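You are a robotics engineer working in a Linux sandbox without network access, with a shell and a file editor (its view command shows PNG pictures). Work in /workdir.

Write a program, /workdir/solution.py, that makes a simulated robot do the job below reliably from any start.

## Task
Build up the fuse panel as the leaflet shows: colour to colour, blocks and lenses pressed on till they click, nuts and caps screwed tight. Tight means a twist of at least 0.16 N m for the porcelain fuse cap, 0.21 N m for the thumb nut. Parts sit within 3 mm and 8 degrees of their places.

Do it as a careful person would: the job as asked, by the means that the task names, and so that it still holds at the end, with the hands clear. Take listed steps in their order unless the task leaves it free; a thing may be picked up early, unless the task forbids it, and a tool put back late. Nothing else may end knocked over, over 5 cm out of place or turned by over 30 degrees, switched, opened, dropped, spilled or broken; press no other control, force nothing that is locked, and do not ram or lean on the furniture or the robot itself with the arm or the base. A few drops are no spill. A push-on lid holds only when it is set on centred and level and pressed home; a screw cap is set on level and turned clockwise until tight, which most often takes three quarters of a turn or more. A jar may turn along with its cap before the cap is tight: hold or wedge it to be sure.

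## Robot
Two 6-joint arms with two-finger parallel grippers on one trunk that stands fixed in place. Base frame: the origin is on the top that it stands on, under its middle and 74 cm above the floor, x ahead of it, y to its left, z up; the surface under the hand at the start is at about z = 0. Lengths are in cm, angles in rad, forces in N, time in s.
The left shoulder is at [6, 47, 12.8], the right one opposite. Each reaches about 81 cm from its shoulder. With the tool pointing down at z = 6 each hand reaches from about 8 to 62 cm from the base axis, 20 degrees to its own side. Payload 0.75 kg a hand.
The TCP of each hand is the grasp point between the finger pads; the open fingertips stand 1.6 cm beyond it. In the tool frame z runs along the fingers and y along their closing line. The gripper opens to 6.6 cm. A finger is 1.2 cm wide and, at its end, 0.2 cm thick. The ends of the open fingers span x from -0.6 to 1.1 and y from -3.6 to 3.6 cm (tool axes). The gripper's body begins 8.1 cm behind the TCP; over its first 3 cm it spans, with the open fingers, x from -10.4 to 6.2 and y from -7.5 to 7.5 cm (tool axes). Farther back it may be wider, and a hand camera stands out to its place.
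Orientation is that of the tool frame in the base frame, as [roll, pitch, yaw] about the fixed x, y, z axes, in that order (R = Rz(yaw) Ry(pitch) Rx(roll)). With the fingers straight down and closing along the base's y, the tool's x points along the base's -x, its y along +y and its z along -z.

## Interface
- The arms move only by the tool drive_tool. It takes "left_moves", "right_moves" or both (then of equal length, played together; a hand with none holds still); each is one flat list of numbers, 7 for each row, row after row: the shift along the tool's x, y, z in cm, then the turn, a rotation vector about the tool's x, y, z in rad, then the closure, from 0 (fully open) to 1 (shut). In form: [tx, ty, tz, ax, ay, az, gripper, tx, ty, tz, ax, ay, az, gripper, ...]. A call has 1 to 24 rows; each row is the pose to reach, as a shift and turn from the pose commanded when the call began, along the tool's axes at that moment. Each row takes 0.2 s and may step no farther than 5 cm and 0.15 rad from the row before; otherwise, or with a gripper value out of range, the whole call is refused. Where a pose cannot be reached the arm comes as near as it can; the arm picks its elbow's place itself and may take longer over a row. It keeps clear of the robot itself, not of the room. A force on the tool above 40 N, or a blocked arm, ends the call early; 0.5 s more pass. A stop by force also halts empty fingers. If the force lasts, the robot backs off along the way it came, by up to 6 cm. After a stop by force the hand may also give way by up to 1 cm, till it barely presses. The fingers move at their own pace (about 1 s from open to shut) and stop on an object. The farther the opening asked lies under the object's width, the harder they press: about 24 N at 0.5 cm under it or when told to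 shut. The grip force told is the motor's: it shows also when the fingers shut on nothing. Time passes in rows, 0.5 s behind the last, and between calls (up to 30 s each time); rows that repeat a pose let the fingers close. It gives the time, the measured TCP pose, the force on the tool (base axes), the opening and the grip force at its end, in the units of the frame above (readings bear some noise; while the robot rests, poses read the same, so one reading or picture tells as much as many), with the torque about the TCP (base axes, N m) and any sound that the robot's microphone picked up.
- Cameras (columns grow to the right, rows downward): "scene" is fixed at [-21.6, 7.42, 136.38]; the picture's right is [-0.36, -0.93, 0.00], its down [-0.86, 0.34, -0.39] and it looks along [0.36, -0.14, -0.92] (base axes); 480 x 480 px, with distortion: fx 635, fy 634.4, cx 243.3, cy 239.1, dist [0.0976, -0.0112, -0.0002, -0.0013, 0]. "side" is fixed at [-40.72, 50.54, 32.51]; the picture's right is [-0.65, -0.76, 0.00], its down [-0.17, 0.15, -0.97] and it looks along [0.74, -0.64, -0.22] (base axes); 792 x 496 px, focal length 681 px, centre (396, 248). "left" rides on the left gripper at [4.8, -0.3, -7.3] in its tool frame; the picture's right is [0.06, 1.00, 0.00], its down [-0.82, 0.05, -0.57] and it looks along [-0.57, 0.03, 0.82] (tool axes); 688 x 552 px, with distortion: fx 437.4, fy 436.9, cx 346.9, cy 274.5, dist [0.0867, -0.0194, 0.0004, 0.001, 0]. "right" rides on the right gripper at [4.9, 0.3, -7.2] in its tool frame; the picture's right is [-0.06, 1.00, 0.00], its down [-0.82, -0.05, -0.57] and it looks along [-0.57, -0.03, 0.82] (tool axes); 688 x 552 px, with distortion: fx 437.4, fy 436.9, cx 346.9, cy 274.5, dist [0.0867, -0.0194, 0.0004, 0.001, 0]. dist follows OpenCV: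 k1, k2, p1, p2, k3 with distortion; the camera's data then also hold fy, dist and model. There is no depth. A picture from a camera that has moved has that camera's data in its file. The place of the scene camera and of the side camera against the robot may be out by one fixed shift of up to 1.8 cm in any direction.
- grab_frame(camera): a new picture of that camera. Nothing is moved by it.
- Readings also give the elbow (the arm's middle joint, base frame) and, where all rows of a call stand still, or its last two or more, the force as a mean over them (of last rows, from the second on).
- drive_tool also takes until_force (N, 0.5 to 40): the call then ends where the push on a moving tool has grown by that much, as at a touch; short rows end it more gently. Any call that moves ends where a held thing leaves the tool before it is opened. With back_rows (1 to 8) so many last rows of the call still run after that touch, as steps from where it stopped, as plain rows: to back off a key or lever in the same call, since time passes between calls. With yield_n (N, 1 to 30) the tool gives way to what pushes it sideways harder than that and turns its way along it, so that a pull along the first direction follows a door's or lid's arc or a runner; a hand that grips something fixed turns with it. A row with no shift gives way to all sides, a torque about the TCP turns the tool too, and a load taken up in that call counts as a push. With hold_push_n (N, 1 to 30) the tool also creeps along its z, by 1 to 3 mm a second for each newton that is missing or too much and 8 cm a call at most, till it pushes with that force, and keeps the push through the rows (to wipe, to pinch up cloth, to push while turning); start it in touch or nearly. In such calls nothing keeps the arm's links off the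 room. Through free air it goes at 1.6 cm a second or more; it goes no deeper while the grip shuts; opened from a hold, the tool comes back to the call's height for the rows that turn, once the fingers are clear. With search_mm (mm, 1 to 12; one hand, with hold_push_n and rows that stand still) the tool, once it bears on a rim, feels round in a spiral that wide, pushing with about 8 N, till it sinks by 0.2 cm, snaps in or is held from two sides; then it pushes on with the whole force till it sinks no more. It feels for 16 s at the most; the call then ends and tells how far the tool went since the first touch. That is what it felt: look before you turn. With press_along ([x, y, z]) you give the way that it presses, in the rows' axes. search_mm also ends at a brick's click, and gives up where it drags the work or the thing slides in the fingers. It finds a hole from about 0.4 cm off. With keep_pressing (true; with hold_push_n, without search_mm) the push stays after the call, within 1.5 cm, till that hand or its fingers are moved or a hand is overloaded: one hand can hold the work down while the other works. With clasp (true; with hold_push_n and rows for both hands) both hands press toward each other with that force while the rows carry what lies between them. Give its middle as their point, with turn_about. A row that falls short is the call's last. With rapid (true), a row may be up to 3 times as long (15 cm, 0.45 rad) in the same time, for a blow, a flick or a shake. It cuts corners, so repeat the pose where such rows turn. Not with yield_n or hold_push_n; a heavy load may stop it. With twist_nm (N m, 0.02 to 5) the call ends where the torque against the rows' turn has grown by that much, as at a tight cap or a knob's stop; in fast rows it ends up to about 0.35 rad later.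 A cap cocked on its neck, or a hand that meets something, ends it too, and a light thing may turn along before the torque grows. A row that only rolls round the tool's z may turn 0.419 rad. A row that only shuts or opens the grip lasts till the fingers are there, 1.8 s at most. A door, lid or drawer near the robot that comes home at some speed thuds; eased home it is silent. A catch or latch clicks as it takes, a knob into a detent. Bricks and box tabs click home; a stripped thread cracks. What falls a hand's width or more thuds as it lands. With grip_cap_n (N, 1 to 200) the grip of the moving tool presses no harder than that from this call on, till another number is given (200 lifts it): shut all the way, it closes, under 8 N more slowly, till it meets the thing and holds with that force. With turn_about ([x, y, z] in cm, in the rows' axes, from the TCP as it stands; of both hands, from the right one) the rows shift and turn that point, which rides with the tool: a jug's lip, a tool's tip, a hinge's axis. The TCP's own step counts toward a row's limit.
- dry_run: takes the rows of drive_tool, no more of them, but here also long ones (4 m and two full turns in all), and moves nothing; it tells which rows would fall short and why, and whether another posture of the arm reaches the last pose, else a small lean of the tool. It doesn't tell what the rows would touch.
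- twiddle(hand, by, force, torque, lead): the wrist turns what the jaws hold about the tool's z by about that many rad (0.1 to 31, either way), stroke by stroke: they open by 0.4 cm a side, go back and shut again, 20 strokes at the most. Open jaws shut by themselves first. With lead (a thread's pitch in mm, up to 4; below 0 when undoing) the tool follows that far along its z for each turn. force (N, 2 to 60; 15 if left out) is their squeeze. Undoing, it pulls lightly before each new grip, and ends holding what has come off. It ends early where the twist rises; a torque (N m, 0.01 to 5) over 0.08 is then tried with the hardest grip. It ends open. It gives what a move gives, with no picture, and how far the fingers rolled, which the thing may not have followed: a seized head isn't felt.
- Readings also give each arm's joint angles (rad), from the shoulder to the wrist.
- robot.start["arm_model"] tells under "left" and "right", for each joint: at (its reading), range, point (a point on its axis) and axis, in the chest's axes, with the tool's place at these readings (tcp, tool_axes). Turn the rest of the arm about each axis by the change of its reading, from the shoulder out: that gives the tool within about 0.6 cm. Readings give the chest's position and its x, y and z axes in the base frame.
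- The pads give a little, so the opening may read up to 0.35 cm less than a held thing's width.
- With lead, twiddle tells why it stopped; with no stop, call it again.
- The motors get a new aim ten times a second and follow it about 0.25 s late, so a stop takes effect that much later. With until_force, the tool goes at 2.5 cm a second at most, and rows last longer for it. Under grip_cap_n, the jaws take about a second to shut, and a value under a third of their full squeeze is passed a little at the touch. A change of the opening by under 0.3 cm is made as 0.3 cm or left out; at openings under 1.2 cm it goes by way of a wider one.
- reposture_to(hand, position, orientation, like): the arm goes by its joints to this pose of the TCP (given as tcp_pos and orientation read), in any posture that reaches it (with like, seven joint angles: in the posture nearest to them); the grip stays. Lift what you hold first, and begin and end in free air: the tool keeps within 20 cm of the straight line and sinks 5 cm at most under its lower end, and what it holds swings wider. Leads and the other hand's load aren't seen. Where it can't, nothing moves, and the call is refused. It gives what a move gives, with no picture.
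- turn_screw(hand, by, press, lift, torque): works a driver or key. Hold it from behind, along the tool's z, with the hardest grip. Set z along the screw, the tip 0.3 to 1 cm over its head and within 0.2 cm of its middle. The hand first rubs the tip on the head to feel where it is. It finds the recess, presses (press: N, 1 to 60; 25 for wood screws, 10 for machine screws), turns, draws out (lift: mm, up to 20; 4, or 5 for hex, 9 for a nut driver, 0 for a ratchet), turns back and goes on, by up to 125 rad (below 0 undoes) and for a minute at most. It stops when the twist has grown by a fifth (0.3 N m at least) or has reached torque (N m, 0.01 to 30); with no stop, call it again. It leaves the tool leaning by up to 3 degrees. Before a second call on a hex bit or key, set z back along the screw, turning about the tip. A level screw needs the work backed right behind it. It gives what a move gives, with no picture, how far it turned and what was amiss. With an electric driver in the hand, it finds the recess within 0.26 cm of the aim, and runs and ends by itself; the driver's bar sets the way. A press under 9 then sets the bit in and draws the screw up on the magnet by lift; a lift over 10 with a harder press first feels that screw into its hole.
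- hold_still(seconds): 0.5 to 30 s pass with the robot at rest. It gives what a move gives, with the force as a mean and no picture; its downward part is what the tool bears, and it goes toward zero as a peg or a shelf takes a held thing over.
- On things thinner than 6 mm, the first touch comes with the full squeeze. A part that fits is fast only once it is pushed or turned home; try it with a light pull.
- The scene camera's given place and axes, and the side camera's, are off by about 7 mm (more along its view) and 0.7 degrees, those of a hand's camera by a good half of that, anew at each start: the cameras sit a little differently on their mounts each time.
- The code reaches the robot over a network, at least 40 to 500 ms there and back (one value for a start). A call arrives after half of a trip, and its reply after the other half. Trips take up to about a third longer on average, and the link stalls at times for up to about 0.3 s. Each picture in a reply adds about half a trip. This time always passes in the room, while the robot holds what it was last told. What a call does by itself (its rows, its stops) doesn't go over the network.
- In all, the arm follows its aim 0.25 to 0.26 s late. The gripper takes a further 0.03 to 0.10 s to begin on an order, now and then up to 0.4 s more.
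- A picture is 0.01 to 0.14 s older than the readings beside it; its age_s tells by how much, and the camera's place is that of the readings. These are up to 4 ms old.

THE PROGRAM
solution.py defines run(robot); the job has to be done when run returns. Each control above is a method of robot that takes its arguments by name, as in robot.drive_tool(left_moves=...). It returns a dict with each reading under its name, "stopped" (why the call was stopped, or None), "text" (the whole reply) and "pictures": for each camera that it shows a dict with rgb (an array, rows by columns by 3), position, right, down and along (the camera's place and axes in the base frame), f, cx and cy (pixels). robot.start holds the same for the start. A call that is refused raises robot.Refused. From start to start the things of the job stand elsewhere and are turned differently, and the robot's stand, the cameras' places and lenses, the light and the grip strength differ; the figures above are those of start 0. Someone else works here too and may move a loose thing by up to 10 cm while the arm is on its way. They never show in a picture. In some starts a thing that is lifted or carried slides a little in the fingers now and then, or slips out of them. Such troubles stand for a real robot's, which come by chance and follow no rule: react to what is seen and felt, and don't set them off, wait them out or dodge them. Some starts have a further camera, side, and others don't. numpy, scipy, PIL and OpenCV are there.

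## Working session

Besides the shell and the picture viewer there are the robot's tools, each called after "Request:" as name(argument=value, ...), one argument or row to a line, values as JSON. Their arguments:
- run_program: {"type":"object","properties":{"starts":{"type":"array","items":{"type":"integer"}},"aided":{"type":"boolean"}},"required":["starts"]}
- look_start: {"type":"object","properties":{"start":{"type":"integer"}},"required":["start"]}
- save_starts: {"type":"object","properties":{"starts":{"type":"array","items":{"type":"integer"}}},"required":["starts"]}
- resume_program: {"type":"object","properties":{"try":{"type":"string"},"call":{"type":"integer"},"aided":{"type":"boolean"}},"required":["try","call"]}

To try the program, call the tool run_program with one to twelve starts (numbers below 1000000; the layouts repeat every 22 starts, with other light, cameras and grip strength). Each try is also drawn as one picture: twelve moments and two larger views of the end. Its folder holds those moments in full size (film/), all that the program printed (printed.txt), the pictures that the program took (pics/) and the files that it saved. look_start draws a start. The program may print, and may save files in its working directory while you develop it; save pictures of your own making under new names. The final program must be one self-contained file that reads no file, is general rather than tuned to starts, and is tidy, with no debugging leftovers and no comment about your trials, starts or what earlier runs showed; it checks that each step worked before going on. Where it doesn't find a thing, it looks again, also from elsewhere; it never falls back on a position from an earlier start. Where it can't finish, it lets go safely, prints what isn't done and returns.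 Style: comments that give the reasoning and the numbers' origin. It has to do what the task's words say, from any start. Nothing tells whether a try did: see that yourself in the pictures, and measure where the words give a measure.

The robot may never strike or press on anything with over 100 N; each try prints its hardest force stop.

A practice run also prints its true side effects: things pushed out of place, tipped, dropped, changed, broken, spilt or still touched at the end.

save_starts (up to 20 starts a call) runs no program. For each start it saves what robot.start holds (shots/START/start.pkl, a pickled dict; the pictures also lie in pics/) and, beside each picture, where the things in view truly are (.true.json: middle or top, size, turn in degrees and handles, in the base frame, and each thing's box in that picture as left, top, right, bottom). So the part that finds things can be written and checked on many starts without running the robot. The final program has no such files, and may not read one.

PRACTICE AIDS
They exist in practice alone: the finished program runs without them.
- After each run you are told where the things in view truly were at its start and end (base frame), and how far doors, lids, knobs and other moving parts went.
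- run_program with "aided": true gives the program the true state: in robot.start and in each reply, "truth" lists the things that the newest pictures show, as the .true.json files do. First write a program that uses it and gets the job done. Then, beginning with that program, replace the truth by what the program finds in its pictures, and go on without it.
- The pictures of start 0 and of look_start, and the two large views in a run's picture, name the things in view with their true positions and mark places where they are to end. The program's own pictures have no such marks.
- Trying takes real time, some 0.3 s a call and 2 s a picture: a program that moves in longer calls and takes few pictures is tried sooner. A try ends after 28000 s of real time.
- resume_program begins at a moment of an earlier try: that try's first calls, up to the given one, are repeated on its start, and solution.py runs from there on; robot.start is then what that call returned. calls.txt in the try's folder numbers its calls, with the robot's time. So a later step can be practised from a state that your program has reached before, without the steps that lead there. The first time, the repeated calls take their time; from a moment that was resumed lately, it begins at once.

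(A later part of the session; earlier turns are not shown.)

```bash
cd /workdir; cat src/s7_motion.py src/s8_handling.py
```

```text
# ------------------------------------------------------------------ motion
# The arm is a cloud of points that has to stay above a map of heights. So
# the way straight up from a free pose is always free.

PAD, TIP = .37, 1.6         # the middle of the fingertips' edge, in the tool's x and z


def lattice(x, y, z, step):
    ticks = [np.linspace(low, high, int((high - low) / step) + 2) for low, high in (x, y, z)]
    return np.stack(np.meshgrid(*ticks), -1).reshape(-1, 3)


@lru_cache(maxsize=None)
def hand_points(opening):
    """Points of the fingers, and of the rest of the hand, in the tool's frame."""
    fingers = [[x, side * (opening / 2 + out * (.13 + .46 * back)), TIP - back]
               for back in (0, .6, 1.3, 2.1, 3, 4, 5) for side in (-1, 1) for out in (0, 1)
               for x in np.linspace(-.13 - .36 * back, .87 + .2 * back, 3)]
    half = opening / 2 + 4.3
    body = [lattice((-3, 2.6), (-half, half), (-8, -4.2), 2.4),     # the fingers' carriages
            lattice((-3.2, 3.2), (-7.7, 7.7), (-11, -8), 3.1),      # their rail
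            lattice((3, 6.4), (-1.6, 1.6), (-10, -6.8), 3.5),       # the camera
            lattice((-10.4, -3), (-2.5, 2.5), (-14, -9.3), 2.6),    # a bracket opposite
            lattice((-3.5, 3.5), (-3.5, 3.5), (-23, -13), 3.6)]     # the wrist
    return np.array(fingers), np.concatenate(body)


def arm_points(arm, q, opening):
    """The same in the base frame, with the forearm's underside."""
    elbow, wrist, _, tool = links(arm.shoulder, q)
    fingers, body = hand_points(round(opening, 1))
    forearm = np.linspace(wrist, elbow, 7)[:, None] + [[3, 0, -3], [-3, 0, -3], [0, 3, -3], [0, -3, -3]]
    return apply(tool, fingers), np.r_[apply(tool, body), forearm.reshape(-1, 3)]


def sunk(points, heights):
    """How far the points reach into the heights; below 0 if they are clear."""
    return (heights[cells(points)] - points[:, 2]).max()


def attitude(heading, tilt=0., lean=0.):
    """A tool's rotation. Tilt swings the fingers toward the heading and lowers the camera."""
    return rot_z(heading) @ rot_y(-tilt) @ rot_x(lean) @ DOWN


def outward(arm, point):
    """The level direction from the arm's shoulder to a point."""
    way = (point - arm.shoulder) * [1, 1, 0]
    return way / norm(way)


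def bearing(arm, point):
    return np.arctan2(*outward(arm, point)[1::-1])


class Terrain:
    """The heights of all things, widened by several margins."""

    def __init__(self, scene, without=None):
        known, unknown = scene.known_heights(without), scene.unknown_heights()
        self.close = cv2.dilate(known, round_kernel(.25))
        self.near = cv2.dilate(known, round_kernel(.75))
        self.unknown = cv2.dilate(unknown, round_kernel(.5))
        self.wide = cv2.dilate(np.maximum(known, unknown), round_kernel(1.5))
        free = (np.maximum(known, unknown) == 0).astype(np.uint8)
        self.room = cv2.distanceTransform(free, cv2.DIST_L2, 5) * CELL

    def cost(self, arm, T, opening):
        """How awkward a pose is: under 1 is good, infinite is out of reach or in a known thing."""
        q = arm.solve(T)
        if q is None:
            return np.inf
        fingers, body = arm_points(arm, q, opening)
        if sunk(fingers, self.close) > -.1 or sunk(body, self.near) > -.6:
            return np.inf
        margin = np.minimum(q - JOINT_LOW, JOINT_HIGH - q)
        return ((np.maximum(1 - margin / .35, 0) ** 2).sum() * 2
                + min(max(sunk(fingers, self.near), 0), 1.5)
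                + min(max(sunk(body, self.wide) + 1.5, 0), 4) * .5
                + max(sunk(np.r_[fingers, body], self.unknown), 0) * 2)

    def danger(self, arm, path, load):
        """How much of a joint path passes within 1.5 cm of something."""
        total = 0.
        for q in path:
            points = [*arm_points(arm, q, arm.width), apply(forward(arm.shoulder, q), load)]
            total += min(max(sunk(np.concatenate(points), self.wide) + 1.5, 0), 4)
        return total

    def route(self, arm, goal, load=np.zeros((0, 3))):
        """A joint path up, across and down to the goal that keeps clear, or most nearly so."""
        def ascent(q, height):
            path, T = [q], forward(arm.shoulder, q)
            # Where the arm cannot rise straight, it draws toward the middle of its reach.
            way = outward(arm, T[:3, 3]) * np.sign(35 - norm((T[:3, 3] - arm.shoulder)[:2]))
            while T[2, 3] < height - .01:
                rise = min(1.5, height - T[2, 3]) * Z
                steps = (shift(*rise + aside * way) @ T for aside in (0, .5, 1, 2))
                T = next((step for step in steps if arm.solve(step) is not None), None)
                if T is None:
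                    break
                path.append(arm.solve(T))
            return path

        def between(a, b):
            return list(np.linspace(a, b, int(2 * arm.strides([a, (a + b) / 2, b]).sum()) + 2)[1:])

        if arm.solve(goal) is None:
            raise Trouble(f'the {arm.hand} arm cannot reach that far')
        options = []
        for detour, height in product(range(5), (0, 8, 10.5, 13, 16, 20, 25)):
            up, down = ascent(arm.posture, height), ascent(arm.solve(goal), height)
            stops = [up[-1], down[-1]]
            if detour:
                middle = forward(arm.shoulder, np.mean(stops, axis=0))
                inward = -outward(arm, middle[:3, 3])
                aside = (8 * inward, 8 * X, 16 * inward, 15 * X)[detour - 1]
                stops.insert(1, arm.solve(shift(*aside) @ middle))
                if stops[1] is None:
                    continue
            across = [q for a, b in zip(stops, stops[1:]) for q in between(a, b)]
            danger = self.danger(arm, [up[-1]] + across, load)
            options.append((danger + .02 * len(options), up[1:] + across + down[-2::-1]))
            if danger == 0:
                break
        return min(options, key=lambda option: option[0])[1]

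    def viewpoint(self, arm, aim, distance, heading, tilt=0., lean=0.):
        """A roomy tool pose, near the attitude wished for, from which the camera faces aim."""
        options = sorted(product(np.arange(-3, 3.1, .25), (0, .25, .5), (.42, .6, .8), (0, 5, 10)),
                         key=lambda o: abs(o[0]) + 3 * o[1] + 3 * o[2] + .15 * o[3])
        for turn, more_tilt, angle, farther in options:
            # The fingers hide what lies more than 0.8 rad from their direction.
            R = attitude(heading + turn, tilt + more_tilt, lean)
            sight = R @ [-np.sin(angle), 0, np.cos(angle)]
            T = pose(R, aim - (distance + farther) * sight - R @ arm.mount[:3, 3])
            if (self.cost(arm, T, FULL_WIDTH) < 1.2 and norm((T[:3, 3] - arm.shoulder)[:2]) > 20
                    and sunk(np.concatenate(arm_points(arm, arm.solve(T), FULL_WIDTH)),
                             self.wide) < -2):
                return T
        return None


# ---------------------------------------------------------------- planning
# A part is built in by the right hand, from straight above. One that lies on
# its side, or beyond that hand's reach, is first set down again: picked with
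# the hand tilted one way and set down with it tilted the other way, it makes
# a quarter turn.

# How the right hand holds a part to build it in: the tips' height above its
# underside, and its axis in the tool's x (0 where the wrist has to turn it).
BUILD_GRIPS = {'block': (1., PAD), 'ring': (1.15, PAD), 'cartridge': (3., PAD), 'nut': (.35, 0.),
               'lens': (.6, PAD), 'cap': (3.6, 0.), 'cover': (.6, PAD)}
HEADINGS = np.radians(np.arange(0, 360, 15))
QUARTER = np.pi / 2
REGRIP_COST = 4.

# tool: the pose that holds the part. held: the part's pose in the tool's frame.
# span: its width between the fingers. back: how far short the hand stops to look at it.
Grip = namedtuple('Grip', 'arm tool held span opening back')
# target: the part as it is to be set down, or None if it can be built in.
Move = namedtuple('Move', 'cost grip target')


def grip_at(arm, part, tool):
    points = apply(inv(tool), part.points)
    span = KINDS['cover'].width if part.kind == 'cover' else np.ptp(points[:, 1])
    back = (part.points[:, 2].max() - apply(tool, TIP * Z)[2] + 1.5) / -tool[2, 2]
    return Grip(arm, tool, inv(tool) @ part.pose, span, min(span + 1.8, FULL_WIDTH),
                np.clip(back, 4, 6.5))


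def closing_headings(part):
    """The tool's headings at which the fingers meet two opposite sides of the part."""
    level = [axis for axis in part.pose[:3, :3].T if abs(axis[2]) < .5]
    if part.kind != 'block':
        if abs(part.pose[2, 2]) > .9:
            return HEADINGS
        level = [part.pose[:3, 2], np.cross(Z, part.pose[:3, 2])]
    return [np.arctan2(axis[1], axis[0]) + flip for axis in level for flip in (0, np.pi)]


class Planner:
    def __init__(self, scene, arms, part):
        self.left, self.right = arms['left'], arms['right']
        self.terrain = Terrain(scene, without=part)
        self.panel = scene.panel

    def grip_cost(self, grip):
        cost = self.terrain.cost(grip.arm, grip.tool, grip.opening)
        for step in (shift(z=-grip.back), shift(z=-grip.back / 2)):
            if cost < np.inf:
                cost = max(cost, self.terrain.cost(grip.arm, grip.tool @ step, grip.opening))
        liftable = cost < np.inf and grip.arm.solve(shift(z=5) @ grip.tool) is not None
        return cost if liftable else np.inf

    def to_build(self, part):
        """The best grip for building the part in from where it is."""
        if not part.upright or norm((part.waist - self.right.shoulder)[:2]) > 60:
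            return None
        tips, x = BUILD_GRIPS[part.kind]
        point = apply(part.pose, [0, RIB_Y * (part.kind == 'cover'), tips])
        headings = HEADINGS
        if part.kind in ('block', 'cover'):
            headings = yaw_of(part.pose) + QUARTER * (part.kind == 'block') + np.array([0, np.pi])
        moves = []
        for heading in headings:
            R = attitude(heading)
            grip = grip_at(self.right, part, pose(R, point - R @ [x, 0, TIP]))
            cost = self.grip_cost(grip) + .1 * abs(wrap(heading - bearing(self.right, point)))
            if part.kind == 'cover':
                on_panel = self.panel @ shift(z=SPACER_TOP + 4) @ inv(grip.held)
                cost += self.terrain.cost(self.right, on_panel, 1.)
            moves.append(Move(cost, grip, None))
        return cheapest(moves)

    def picks(self, part):
        """Ways to pick the part for setting it down again: (cost, grip, turn), the best first."""
        best = {}
        for arm, heading, turn in product((self.left, self.right), closing_headings(part),
                                          (0, QUARTER, -QUARTER)):
            turning = rot(-turn * attitude(heading)[:, 1])
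            if turn and (turning @ part.pose[:3, 2])[2] < part.pose[2, 2] + .5:
                continue
            waists = [part.waist[2], part.resting(turning @ part.pose[:3, :3], 0, 0).waist[2]]
            tilts = -np.sign(turn) * np.radians([35, 40, 45, 50, 55]) if turn else \
                np.radians([0, 20, -20, 35, -35])
            for tilt in tilts:
                # The fingertips' lower corner stays 0.3 cm above the table at both ends.
                both = np.array([tilt, tilt + turn])
                depth = np.clip(((waists - .5 * abs(np.sin(both)) - .3) / np.cos(both)).min(), .22, 1)
                R = attitude(heading, tilt)
                tool = pose(R, part.waist - R @ [PAD, 0, TIP - depth])
                if arm.solve(tool) is None:
                    continue
                grip = grip_at(arm, part, tool)
                cost = (self.grip_cost(grip) + (0 if turn else 1.5 * abs(tilt))
                        + 2 * max(grip.span - 4.8, 0))
                key = arm.hand, turn, tilt, round(grip.span)
                if cost < best.get(key, (np.inf,))[0]:
                    best[key] = cost, grip, turn
        return sorted(best.values(), key=lambda pick: pick[0])

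    def spots(self, part, arm, last):
        """Free places that the arm reaches, as (cost, x, y), the best first."""
        x, y, room = GRID_X[::10, ::10], GRID_Y[::10, ::10], self.terrain.room[::10, ::10]
        own, right = (np.hypot(x - a.shoulder[0], y - a.shoulder[1]) for a in (arm, self.right))
        cost = (.25 * np.maximum(8 - room, 0) + .015 * np.hypot(x - part.waist[0], y - part.waist[1])
                + .1 * np.maximum(own - 52, 0) + .1 * np.maximum(26 - own, 0)
                + (.12 if last else .03) * np.maximum(right - 50, 0))
        good = (room > KINDS[part.kind].height / 2 + 2) & (own < 67) & (own > 18) & (x > 2)
        if last:
            good &= right < 57
        return sorted(zip(cost[good], x[good], y[good]))[:45]

    def set_downs(self, part, grip, turn, last):
        """Ways to set the picked part down, as (cost, the part as it then stands)."""
        turned = part.resting(rot(-turn * grip.tool[:3, 1]) @ part.pose[:3, :3], 0, 0)
        for spot_cost, x, y in self.spots(part, grip.arm, last):
            options = []
            for heading in HEADINGS[::2]:
                target = pose(rot_z(heading), (x, y, 0)) @ turned.pose
                cost = self.grip_cost(grip._replace(tool=target @ inv(grip.held)))
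                if cost < 8:
                    options.append((spot_cost + cost, replace(part, pose=target)))
            options.sort(key=lambda option: option[0])
            yield from options[:1 if turned.upright and part.kind != 'block' else 3]

    def search(self, part, regrips):
        """The first move of a good plan with so many set-downs, with the whole plan's cost."""
        if regrips == 0:
            return self.to_build(part)
        picks = [(cost, grip, turn) for cost, grip, turn in self.picks(part)
                 if regrips > 1 or (rot(-turn * grip.tool[:3, 1]) @ part.pose[:3, 2])[2] > .9]
        best = None
        for pick_cost, grip, turn in picks[:8]:
            if best is not None and best.cost < pick_cost + 2:
                break
            options = islice(self.set_downs(part, grip, turn, regrips == 1), 8)
            for cost, target in sorted(options, key=lambda option: option[0])[:4 // regrips]:
                rest = self.search(target, regrips - 1)
                if rest is not None:
                    best = cheapest([best, Move(pick_cost + cost + rest.cost, grip, target)])
        return best

    def plan(self, part):
        best = None
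        for regrips in range(1 if part.kind == 'cover' else 4):
            if best is not None and best.cost < REGRIP_COST * regrips + 2:
                break
            move = self.search(part, regrips)
            best = cheapest([best, move and move._replace(cost=move.cost + REGRIP_COST * regrips)])
        return best


def cheapest(moves):
    return min((move for move in moves if move is not None and move.cost < np.inf),
               key=lambda move: move.cost, default=None)


# ---------------------------------------------------------------- handling

# Where each arm looks to see its share of the table.
SURVEY = {'right': [(46, -48), (26, -52), (26, -34), (47, -30), (46, -12), (27, -16), (10, -31),
                    (9, -14), (16, 1), (33, 3)],
          'left': [(52, 24), (52, 6), (36, -6), (36, 10), (36, 26), (20, 24), (20, 8), (18, -8),
                   (6, 14), (6, 28)]}
IN_HAND = (.25, .03, .25, .012, .08, .015)      # the pads fix a part's y and its turn about x and z


def in_air(model):
    return [shape._replace(foot=-99.) for shape in model]


class Handler:
    """Finds things on the table, and picks them up and sets them down."""

    def __init__(self, robot):
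        self.robot = robot
        self.arms = {hand: Arm(robot, hand) for hand in ('right', 'left')}
        self.scene = Scene()
        self.random = np.random.default_rng(0)

    def travel(self, arm, goal, held=None):
        """Take the arm to a pose, with the other one out of its way."""
        terrain = Terrain(self.scene)
        for other in self.arms.values():
            side = np.sign(other.shoulder[1])
            rest = pose(attitude(-.3 * side), (30, 42 * side, 26))
            if other is not arm and norm(other.tool[:3, 3] - rest[:3, 3]) > 6:
                other.follow(terrain.route(other, rest))
        if held is None:
            arm.follow(terrain.route(arm, goal))
        else:
            arm.follow(terrain.route(arm, goal, held.points[::4]), speed=.65)
        if norm(difference(arm.tool, goal) * [1, 1, 1, 15, 15, 15]) > 2:
            raise Trouble(f'the {arm.hand} hand did not get where it was sent')

    def look_at(self, arm, aim, distance, turn=0., tilt=0., lean=0.):
        """A view of a point, or None if there is no roomy pose for it."""
        aim = np.r_[aim, 0.][:3]
        T = Terrain(self.scene).viewpoint(arm, aim, distance, bearing(arm, aim) + turn, tilt, lean)
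        if T is None:
            return None
        self.travel(arm, T)
        return arm.look()

    def sweep(self, arm, turn):
        views = [self.look_at(arm, aim, 34, turn * (-1) ** i)
                 for i, aim in enumerate(SURVEY[arm.hand])]
        return [view for view in views if view is not None]

    def sight_panel(self, arm, panel):
        """Look at the panel from a dozen postures, which tell the joints' errors apart."""
        model, views = bare_panel(), []
        nearest, spread = (19, .42) if arm.hand == 'right' else (24, .3)
        for k in range(24):
            aim = panel[:3, 3] + [*self.random.uniform(-3, 3, 2), 2]
            view = self.look_at(arm, aim, nearest + self.random.uniform(0, 9),
                                (k % 12 - 5.5) * spread, *self.random.uniform(-.4, .4, 2))
            if view is None:
                continue
            views.append(view)
            found = find_plate(view, model, 2.5, ROUGHLY) or fit(
                view, model, panel, ROUGHLY,
                start=scan(view, model, panel, np.array([3.5, 3.5, 0, 0, 0, .12])))
            if found.quality > .62 and found.count > 100:
                arm.note_panel(view, found)
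            if k >= 11 and len(arm.sightings) >= 10:
                break
        if len(arm.sightings) < 4:
            raise Trouble(f'the {arm.hand} camera does not see the panel well')
        return views

    def survey(self):
        """Calibrate both arms on the panel, and find all that stands on the table."""
        views, panel = [], None
        for arm in self.arms.values():
            own = []
            for turn in (.5, -.9):
                own += self.sweep(arm, turn)
                arm.gain = white_balance(own)
                for view in own:
                    view.refresh()
                if panel is None:
                    fits = filter(None, (find_plate(view, bare_panel(), 2.5, ROUGHLY) for view in own))
                    best = max(fits, key=lambda found: found.quality * found.count, default=None)
                    panel = best and pose(rot_z(yaw_of(best.pose)), best.pose[:3, 3] * [1, 1, 0])
                if panel is not None:
                    break
            else:
                raise Trouble('the panel is nowhere to be seen')
            own += self.sight_panel(arm, panel)
            arm.fingers = max((arm.find_fingers(some) for some in (own, own[:10], own[10:])),
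                              key=lambda found: found.quality)
            panel = calibrate([a for a in self.arms.values() if a.fingers], panel)
            views += own
        self.scene.panel = panel
        for view in views:
            view.refresh()
            self.scene.look_for_cover(view)
        for view in views * 2:      # the second round drops what later views disprove
            self.scene.look_for_parts(view)
        for view in views:
            self.scene.chart(view)

    def candidates(self, kind, colour):
        parts = [part for part in self.scene.loose
                 if (part.kind, part.colour) == (kind, colour) and part.score > .55]
        best = max((part.score for part in parts), default=0)
        return [part for part in parts if part.score > best - .15]

    def choose(self, kind, colour):
        """The part of this sort that is easiest to get at, and the next move for it."""
        plans = [(part, Planner(self.scene, self.arms, part).plan(part))
                 for part in self.candidates(kind, colour)]
        return min((plan for plan in plans if plan[1] is not None),
                   key=lambda plan: plan[1].cost, default=(None, None))

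    def inspect(self, arm, part):
        """Read the part afresh from close by; None if it is not there."""
        view = arm.look()
        self.scene.loose = [other for other in self.scene.loose if other is not part]
        if part.kind == 'cover':
            found = fit(view, part.model, part.pose, ON_TABLE)
            readings = [replace(part, pose=found.pose, score=found.quality, distance=15.)]
        else:
            readings = [measure(view, part, (24, 10, 4))]
            if readings[0].score < .85:
                readings += [identify(view, part.colour, middle)
                             for middle in patches(view, part.colour)
                             if norm(view.ground(middle, part.waist[2]) - part.waist) < 3]
        best = max(filter(None, readings), key=lambda reading: reading.trust)
        if best.score > .6:
            self.scene.loose.append(best)
        self.scene.observe(view)
        return best if best in self.scene.loose else None

    def in_hand(self, view, held, behind='table'):
        """The held part with its pose in the tool's frame fitted to the view."""
        found = fit(view, in_air(held.model), held.pose, IN_HAND, (20, 10, 4), view.arm.mount,
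                    behind=behind, spacing=4)
        return replace(held, pose=found.pose, score=found.quality)

    def pick(self, part, grip):
        """Pick the part up; gives it with its pose in the tool's frame, or None to plan anew."""
        arm = grip.arm
        arm.opening = grip.opening
        self.travel(arm, grip.tool @ shift(z=-grip.back))
        seen = self.inspect(arm, part)
        if seen is None or seen.kind != part.kind:
            return None
        change = motion_between(part, seen)
        if change is None or norm(seen.waist - part.waist) > 1.2:
            return None
        tool = change @ grip.tool
        arm.slide(tool @ shift(z=-1.2))
        arm.slide(tool, .25)
        arm.settle(tool, TIP * Z, .12, 2)
        arm.set_opening(0)
        self.scene.loose.remove(seen)
        if abs(arm.width + .1 - grip.span) > .4:
            arm.set_opening(grip.opening)
            arm.slide(tool @ shift(z=-grip.back))
            self.scene.observe(arm.look())
            return None
        held = replace(seen, pose=inv(tool) @ seen.pose)
        held.pose[[0, 2], 3] = (inv(arm.tool) @ seen.pose)[[0, 2], 3]
        arm.slide(shift(z=3.5) @ tool)
        return self.in_hand(arm.look(), held)

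    def put_down(self, held, grip, target):
        arm = grip.arm
        planned = target.pose @ inv(grip.held)
        self.travel(arm, shift(z=3) @ planned, held)
        view = arm.look()
        held = self.in_hand(view, held)
        tool = target.pose @ inv(held.pose)
        arm.slide(shift(z=.8) @ tool)
        arm.slide(shift(z=-.1) @ tool, .2)
        arm.set_opening(grip.opening)
        placed_part = replace(target, pose=arm.tool @ held.pose)
        placed_part = placed_part.resting(target.pose[:3, :3], *placed_part.waist[:2])
        arm.slide(tool @ shift(z=-grip.back), .4)
        self.inspect(arm, placed_part)

    def fetch(self, kind, colour):
        """Get a part of this sort into the right hand, held as it is built in."""
        for _ in range(12):
            part, move = self.choose(kind, colour)
            if part is None:
                raise Trouble(f'no {colour} {kind} to be had')
            held = self.pick(part, move.grip)
            if held is not None and move.target is None:
                return held
            if held is not None:
                self.put_down(held, move.grip, move.target)
        raise Trouble(f'the {colour} {kind} could not be picked up')


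def motion_between(part, seen):
    """The shift and turn on the table from one reading of a part to another, if they are alike."""
    turn = 0.
    if angle_between(part.pose[:3, 2], seen.pose[:3, 2]) > .3:
        return None
    if part.kind in ('block', 'cover') or abs(part.pose[2, 2]) < .9:
        axis = 2 if abs(part.pose[2, 2]) < .9 else 0
        turn = np.arctan2(*seen.pose[1::-1, axis]) - np.arctan2(*part.pose[1::-1, axis])
        turn = wrap(2 * turn) / 2
    return pose(rot_z(turn), seen.waist) @ shift(*-part.waist) if abs(turn) < .3 else None
```

```bash
cd /workdir/dev; cat exp3.py log.py state.py rp.py says.py build.py data.py mont.py
```

```text
import traceback,re
np.set_printoptions(precision=2,suppress=True,linewidth=200)
def say(b,*a):
    t=' '.join(str(x) for x in a);b.robot.note(kind='say',text=t)
def extra(r): return ' | '.join(l for l in r['text'].split('\n') if not re.match(r'(clock|left_|right_|chest)',l))
def status(b,tag,held,panel):
    a=b.arms['right'];p=inv(panel)@a.tool@held.pose
    say(b,tag,'xyz',p[:3,3],'tilt %.1f'%np.degrees(np.arccos(min(p[2,2],1))),'F',a.reply['right_force'],'w',a.width,extra(a.reply))
def still(a,n=3,**kw): a.take(a.robot.drive_tool(**a.rows(a.joints,[a.joints]*n),**kw))
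def insert(b,held,xy,entry,seat):
    a=b.arms['right'];S=b.scene;ter=Terrain(S);kind=held.kind
    def tool_for(P,z,ang,held): return P@pose(rot_z(ang),(*xy,z))@inv(held.pose)
    hover=max(entry+1.2,4.5)+(.6 if kind=='cover' else 0)
    angs=[0] if kind=='cover' else [0,np.pi] if kind=='block' else HEADINGS
    def cost(ang):
        T=tool_for(S.panel,hover,ang,held);look=-T[:3,0]@(S.panel[:3,3]-T[:3,3])
        return ter.cost(a,T,a.width)-.05*look+.3*abs(wrap(np.arctan2(-T[0,1],T[1,1])-bearing(a,T[:3,3])))
    ang=min(angs,key=cost)
    b.travel(a,tool_for(S.panel,hover,ang,held),held)
    P=S.panel
    for z in (entry+.45,):
        b.robot.note(kind='hover',held=dict(held.__dict__),panel=P);v=a.look()
        h2=b.in_hand(v,held,'any')
        hid=v.hidden|(cv2.dilate(silhouette(v,apply(v.tool,h2.points)).astype(np.uint8),np.ones((9,9),np.uint8))>0)
        f=fit(v,panel_model(S.built),P,(.3,.3,.1,.004,.004,.02),(16,8,4),hidden=hid)
        say(b,'hover',held,'held',held.pose[:3,3],'%.2f'%held.score,'->',difference(h2.pose,held.pose)*[1,1,1,57,57,57],'%.2f'%h2.score,'panel',difference(f.pose,P)*[1,1,1,57,57,57],'%.2f'%f.quality,f.count)
        if f.quality>.5 and f.count>40: P=f.pose
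        if h2.score>.55: held=h2
        T=tool_for(P,z,ang,held);a.slide(T,.3);status(b,' above',held,P)
        a.settle(T,held.pose[:3,3],.05,5);status(b,' settled',held,P)
    b.robot.note(kind='entry',held=dict(held.__dict__),panel=P);a.look()
    a.slide(tool_for(P,entry-.4,ang,held),.12);status(b,' entered',held,P)
    if seat<entry-.6: a.slide(tool_for(P,seat-.2,ang,held),.2);status(b,' down',held,P)
    if kind in('block','lens'):
        for n in (10,20,30):
            still(a,10,hold_push_n=n);status(b,' push%d'%n,held,P)
            if 'click' in a.reply['text']: break
    if kind in('nut','cap'):
        still(a,6,hold_push_n=4);status(b,' push4',held,P)
        b.robot.note(kind='set',held=dict(held.__dict__),panel=P);a.look()
        for i in range(3):
            a.take(b.robot.twiddle(hand='right',by=9.,force=20,torque=.27 if kind=='nut' else .21,lead=1.5));status(b,' twiddle',held,P)
            b.robot.note(kind='turned',held=dict(held.__dict__),panel=P);a.look()
            if a.reply['stopped'] or 'tight' in a.reply['text'] or 'twist' in a.reply['text']: break
    p=inv(P)@a.tool@held.pose
    a.set_opening(KINDS[kind].width+.9);status(b,' open',held,P)
    a.slide(shift(z=4.5)@a.tool,.4)
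    S.built.append(replace(held,pose=pose(p=(*xy,seat))))
    b.robot.note(kind='after',part=dict(S.built[-1].__dict__),panel=P);r=b.robot.grab_frame(camera='right')
    tr=[t for t in r.get('truth') or [] if t['name']=='fuse panel']
    if tr:
        TP=pose(rot_z(np.radians(tr[0]['yaw'])),[*tr[0]['centre'][:2],0])
        for t in r['truth']:
            c=apply(inv(TP),t['centre'])
            if kind in t['name'] and norm(c[:2]-xy)<3.2: say(b,' truth',t['name'],c,t['tilt'],t['foot_top_z'],'panel',tr[0]['centre'],tr[0]['yaw'])
def run(robot):
    robot=Logged(robot);b=Handler(robot)
    b.survey();dump_state(b,'survey')
    say(b,'survey',[(len(a.sightings),round(a.fingers.quality,2),np.degrees(a.offset)) for a in b.arms.values()],b.scene.panel[:3,3],[(str(p),round(p.score,2)) for p in b.scene.loose])
    jobs=[('block',c,xy,2.,1.4) for c,xy in CLIPS.items()]+[('ring',c,xy,4.01,3.1) for c,xy in SOCKETS.items()]+[('cartridge',c,xy,4.01,2.) for c,xy in SOCKETS.items()]
    jobs+=[('cover','grey',(0,0),6.9,3.92)]+[('nut','brass',xy,5.96,5.) for xy in STUDS]+[('lens','orange',xy,5.49,4.2) for xy in LAMPS]+[('cap','white',xy,7.,3.6) for xy in SOCKETS.values()]
    for i,(kind,c,xy,entry,seat) in enumerate(jobs):
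        try:
            say(b,'==',kind,c,b.arms['right'].reply['clock']);held=b.fetch(kind,c);insert(b,held,np.array(xy),entry,seat)
        except Exception as e:
            say(b,traceback.format_exc()[-500:]);print(kind,c,repr(e)[:100])
            for a in b.arms.values():
                if a.opening==0: a.set_opening(6)
        dump_state(b,i)
import pickle,time,cv2
class Logged:
    def __init__(s,robot):
        s.r=robot;s.Refused=robot.Refused;s.start=robot.start;s.n=0;s.f=open('log.pkl','wb');s.t0=time.time()
        s.dump('start',{},robot.start)
    def dump(s,name,kw,r):
        d={k:v for k,v in r.items() if k!='pictures'};d['pictures']={}
        for c,p in r.get('pictures',{}).items():
            d['pictures'][c]={k:v for k,v in p.items() if k!='rgb'}
            d['pictures'][c]['jpg']=cv2.imencode('.jpg',p['rgb'][:,:,::-1],[cv2.IMWRITE_JPEG_QUALITY,98,cv2.IMWRITE_JPEG_SAMPLING_FACTOR,cv2.IMWRITE_JPEG_SAMPLING_FACTOR_444])[1].tobytes()
        pickle.dump(dict(n=s.n,name=name,kw=kw,r=d,t=time.time()-s.t0),s.f);s.f.flush()
    def note(s,**kw): pickle.dump(dict(n=s.n,name='note',kw=kw,r={'pictures':{}},t=time.time()-s.t0),s.f);s.f.flush()
    def __getattr__(s,name):
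        def call(**kw):
            r=getattr(s.r,name)(**kw);s.n+=1;s.dump(name,kw,r);return r
        return call
def load(d):
    L=[]
    with open(d+'/log.pkl','rb') as f:
        while True:
            try: L.append(pickle.load(f))
            except Exception: break
    return L
def rgb(p):
    import numpy as np
    return cv2.imdecode(np.frombuffer(p['jpg'],np.uint8),1)[:,:,::-1].copy()
def dump_state(b,label):
    d={k:v for k,v in b.__dict__.items() if k not in('robot','arms','scene')}
    part=lambda p:dict(p.__dict__)
    st=dict(arms={h:{k:(tuple(v) if k=='fingers' and v is not None else v) for k,v in a.__dict__.items() if k not in('robot','reply')} for h,a in b.arms.items()},
        panel=b.scene.panel,built=[part(p) for p in b.scene.built],loose=[part(p) for p in b.scene.loose],votes=__import__('zlib').compress(b.scene.votes.tobytes(),1),
        own={k:v for k,v in d.items() if isinstance(v,(int,float,str,np.ndarray))})
    b.robot.note(kind='state',label=label,state=st)
def load_state(b,st):
    for h,a in b.arms.items():
        a.__dict__.update(st['arms'][h]);a.fingers=a.fingers and Fit(*a.fingers)
    b.scene.panel=st['panel'];b.scene.built=[Part(**p) for p in st['built']];b.scene.loose=[Part(**p) for p in st['loose']]
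    b.scene.votes=np.frombuffer(__import__('zlib').decompress(st['votes']),np.int16).reshape(4,*GRID).copy();b.__dict__.update(st['own'])
from data import *
import pickle,zlib
exec(open('state.py').read())
class Lazy:
    def __init__(s,arm,e,reply,note): s.arm,s.e,s.reply,s.note,s.n=arm,e,reply,note,e['n']
    def view(s):
        s.arm.take(s.reply);c=dict(s.e['r']['pictures'][s.arm.hand]);c['rgb']=rgb(c);v=View(s.arm,c);v.n=s.n;v.note=s.note;v.truth=s.e['r'].get('truth');return v
def rerun(d,base=None):
    L=load('../runs/'+d);b=Handler(Fake(L));V=[];note={};reply=L[0]['r']
    states=[e['kw']['state'] for e in (load('../runs/'+base) if base else L) if e['name']=='note' and e['kw'].get('kind')=='state']
    if states: load_state(b,states[0])
    for e in L[1:]:
        if 'left_width' in e['r']: reply=e['r']
        if e['name']=='note' and e['kw'].get('kind')!='say': note=e['kw']
        if e['name']=='grab_frame': V.append(Lazy(b.arms[e['kw']['camera']],e,reply,note));note={}
    return L,b,V,states
def held_overlay(v,held,half=2.6,out=260,**kw):
    return overlay(v,in_air(held.model),v.tool@held.pose,apply(v.tool@held.pose,[0,0,KINDS[held.kind].height/2]),half,out,**kw)
import sys,re;from log import load
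for d in sys.argv[1:]:
    print('#####',d)
    for e in load('../runs/'+d):
        if e['name']=='note' and e['kw'].get('kind')=='say': print(e['n'],re.sub(r'right joints allow[^]]*\]( \| )?|np.float64','',e['kw']['text']))
import sys,glob,os
os.chdir('/workdir')
core=''.join(open(f).read() for f in sorted(glob.glob('src/s*.py')))
open('dev/sol.py','w').write(core)
if len(sys.argv)>1:
    extra=''.join('\n\n'+open('dev/'+f).read() for f in sys.argv[1:] if f!='final')
    open('solution.py','w').write(core+extra)
from c1 import *
def session(st,run='005'):
    L,A,V=replay(f'../runs/{run}_start{st}');P=None;truth=None
    for e in L:
        k=e['kw']
        if e['name']=='note' and k.get('kind')=='calibration':
            a=A[k['hand']];a.offset,a.flex,a.mount,a.calibrated=k['offset'],k['flex'],k['mount'],True;P=k['P']
        if e['name']=='note' and k.get('kind')=='truth': truth=k['truth']
    for a in A.values(): a.gain=white_balance([v for v in V if v.arm is a and v.note.get('kind')=='survey'])
    for v in V: v.refresh()
    return A,V,P,truth
def crop(v,c,half=3.2,out=330):
    uv=v.project(np.array(c));r=half*v.f/norm(np.array(c)-v.camera[:3,3]);s=out/(2*r)
    M=np.array([[s,0,out/2-s*uv[0]],[0,s,out/2-s*uv[1]]]);return cv2.warpAffine(v.rgb[:,:,::-1],M,(out,out),flags=cv2.INTER_CUBIC),M

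PAL={'table':(110,150,110),'white':(255,255,255),'brass':(40,170,220),'red':(0,0,255),'green':(0,255,0),'blue':(255,60,0),'orange':(0,110,255),'black':(0,0,0),'glare':(255,0,255),'any':(90,70,70)}
def classimg(v):
    pal=np.zeros((len(COLOURS),3),np.uint8)
    for k,c in PAL.items(): pal[COLOUR_INDEX[k]]=c
    return pal[v.classes]
def overlay(v,model,T,c=None,half=3,out=270,camera=None,**kw):
    im,M=crop(v,T[:3,3] if c is None else c,half,out);l=outline(v,model,inv(v.camera if camera is None else camera)@T,spacing=4,**kw)
    if l:
        for p in l.uv@M[:,:2].T+M[:,2]: cv2.circle(im,tuple(np.round(p*16).astype(int)),14,(255,0,255),-1,cv2.LINE_AA,4)
    return im
import cv2, numpy as np, sys
def mont(files, cols, out, scale=1.0, labels=None):
    ims=[cv2.imread(f) if isinstance(f,str) else f for f in files]
    h=max(i.shape[0] for i in ims); w=max(i.shape[1] for i in ims)
    rows=(len(ims)+cols-1)//cols
    M=np.zeros((rows*h,cols*w,3),np.uint8)
    for k,i in enumerate(ims):
        i=i.copy()
        if labels: cv2.putText(i,str(labels[k]),(4,18),0,0.6,(0,255,255),2)
        M[k//cols*h:k//cols*h+i.shape[0],k%cols*w:k%cols*w+i.shape[1]]=i
    if scale!=1: M=cv2.resize(M,None,fx=scale,fy=scale,interpolation=cv2.INTER_AREA if scale<1 else cv2.INTER_CUBIC)
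    cv2.imwrite(out,M)
```

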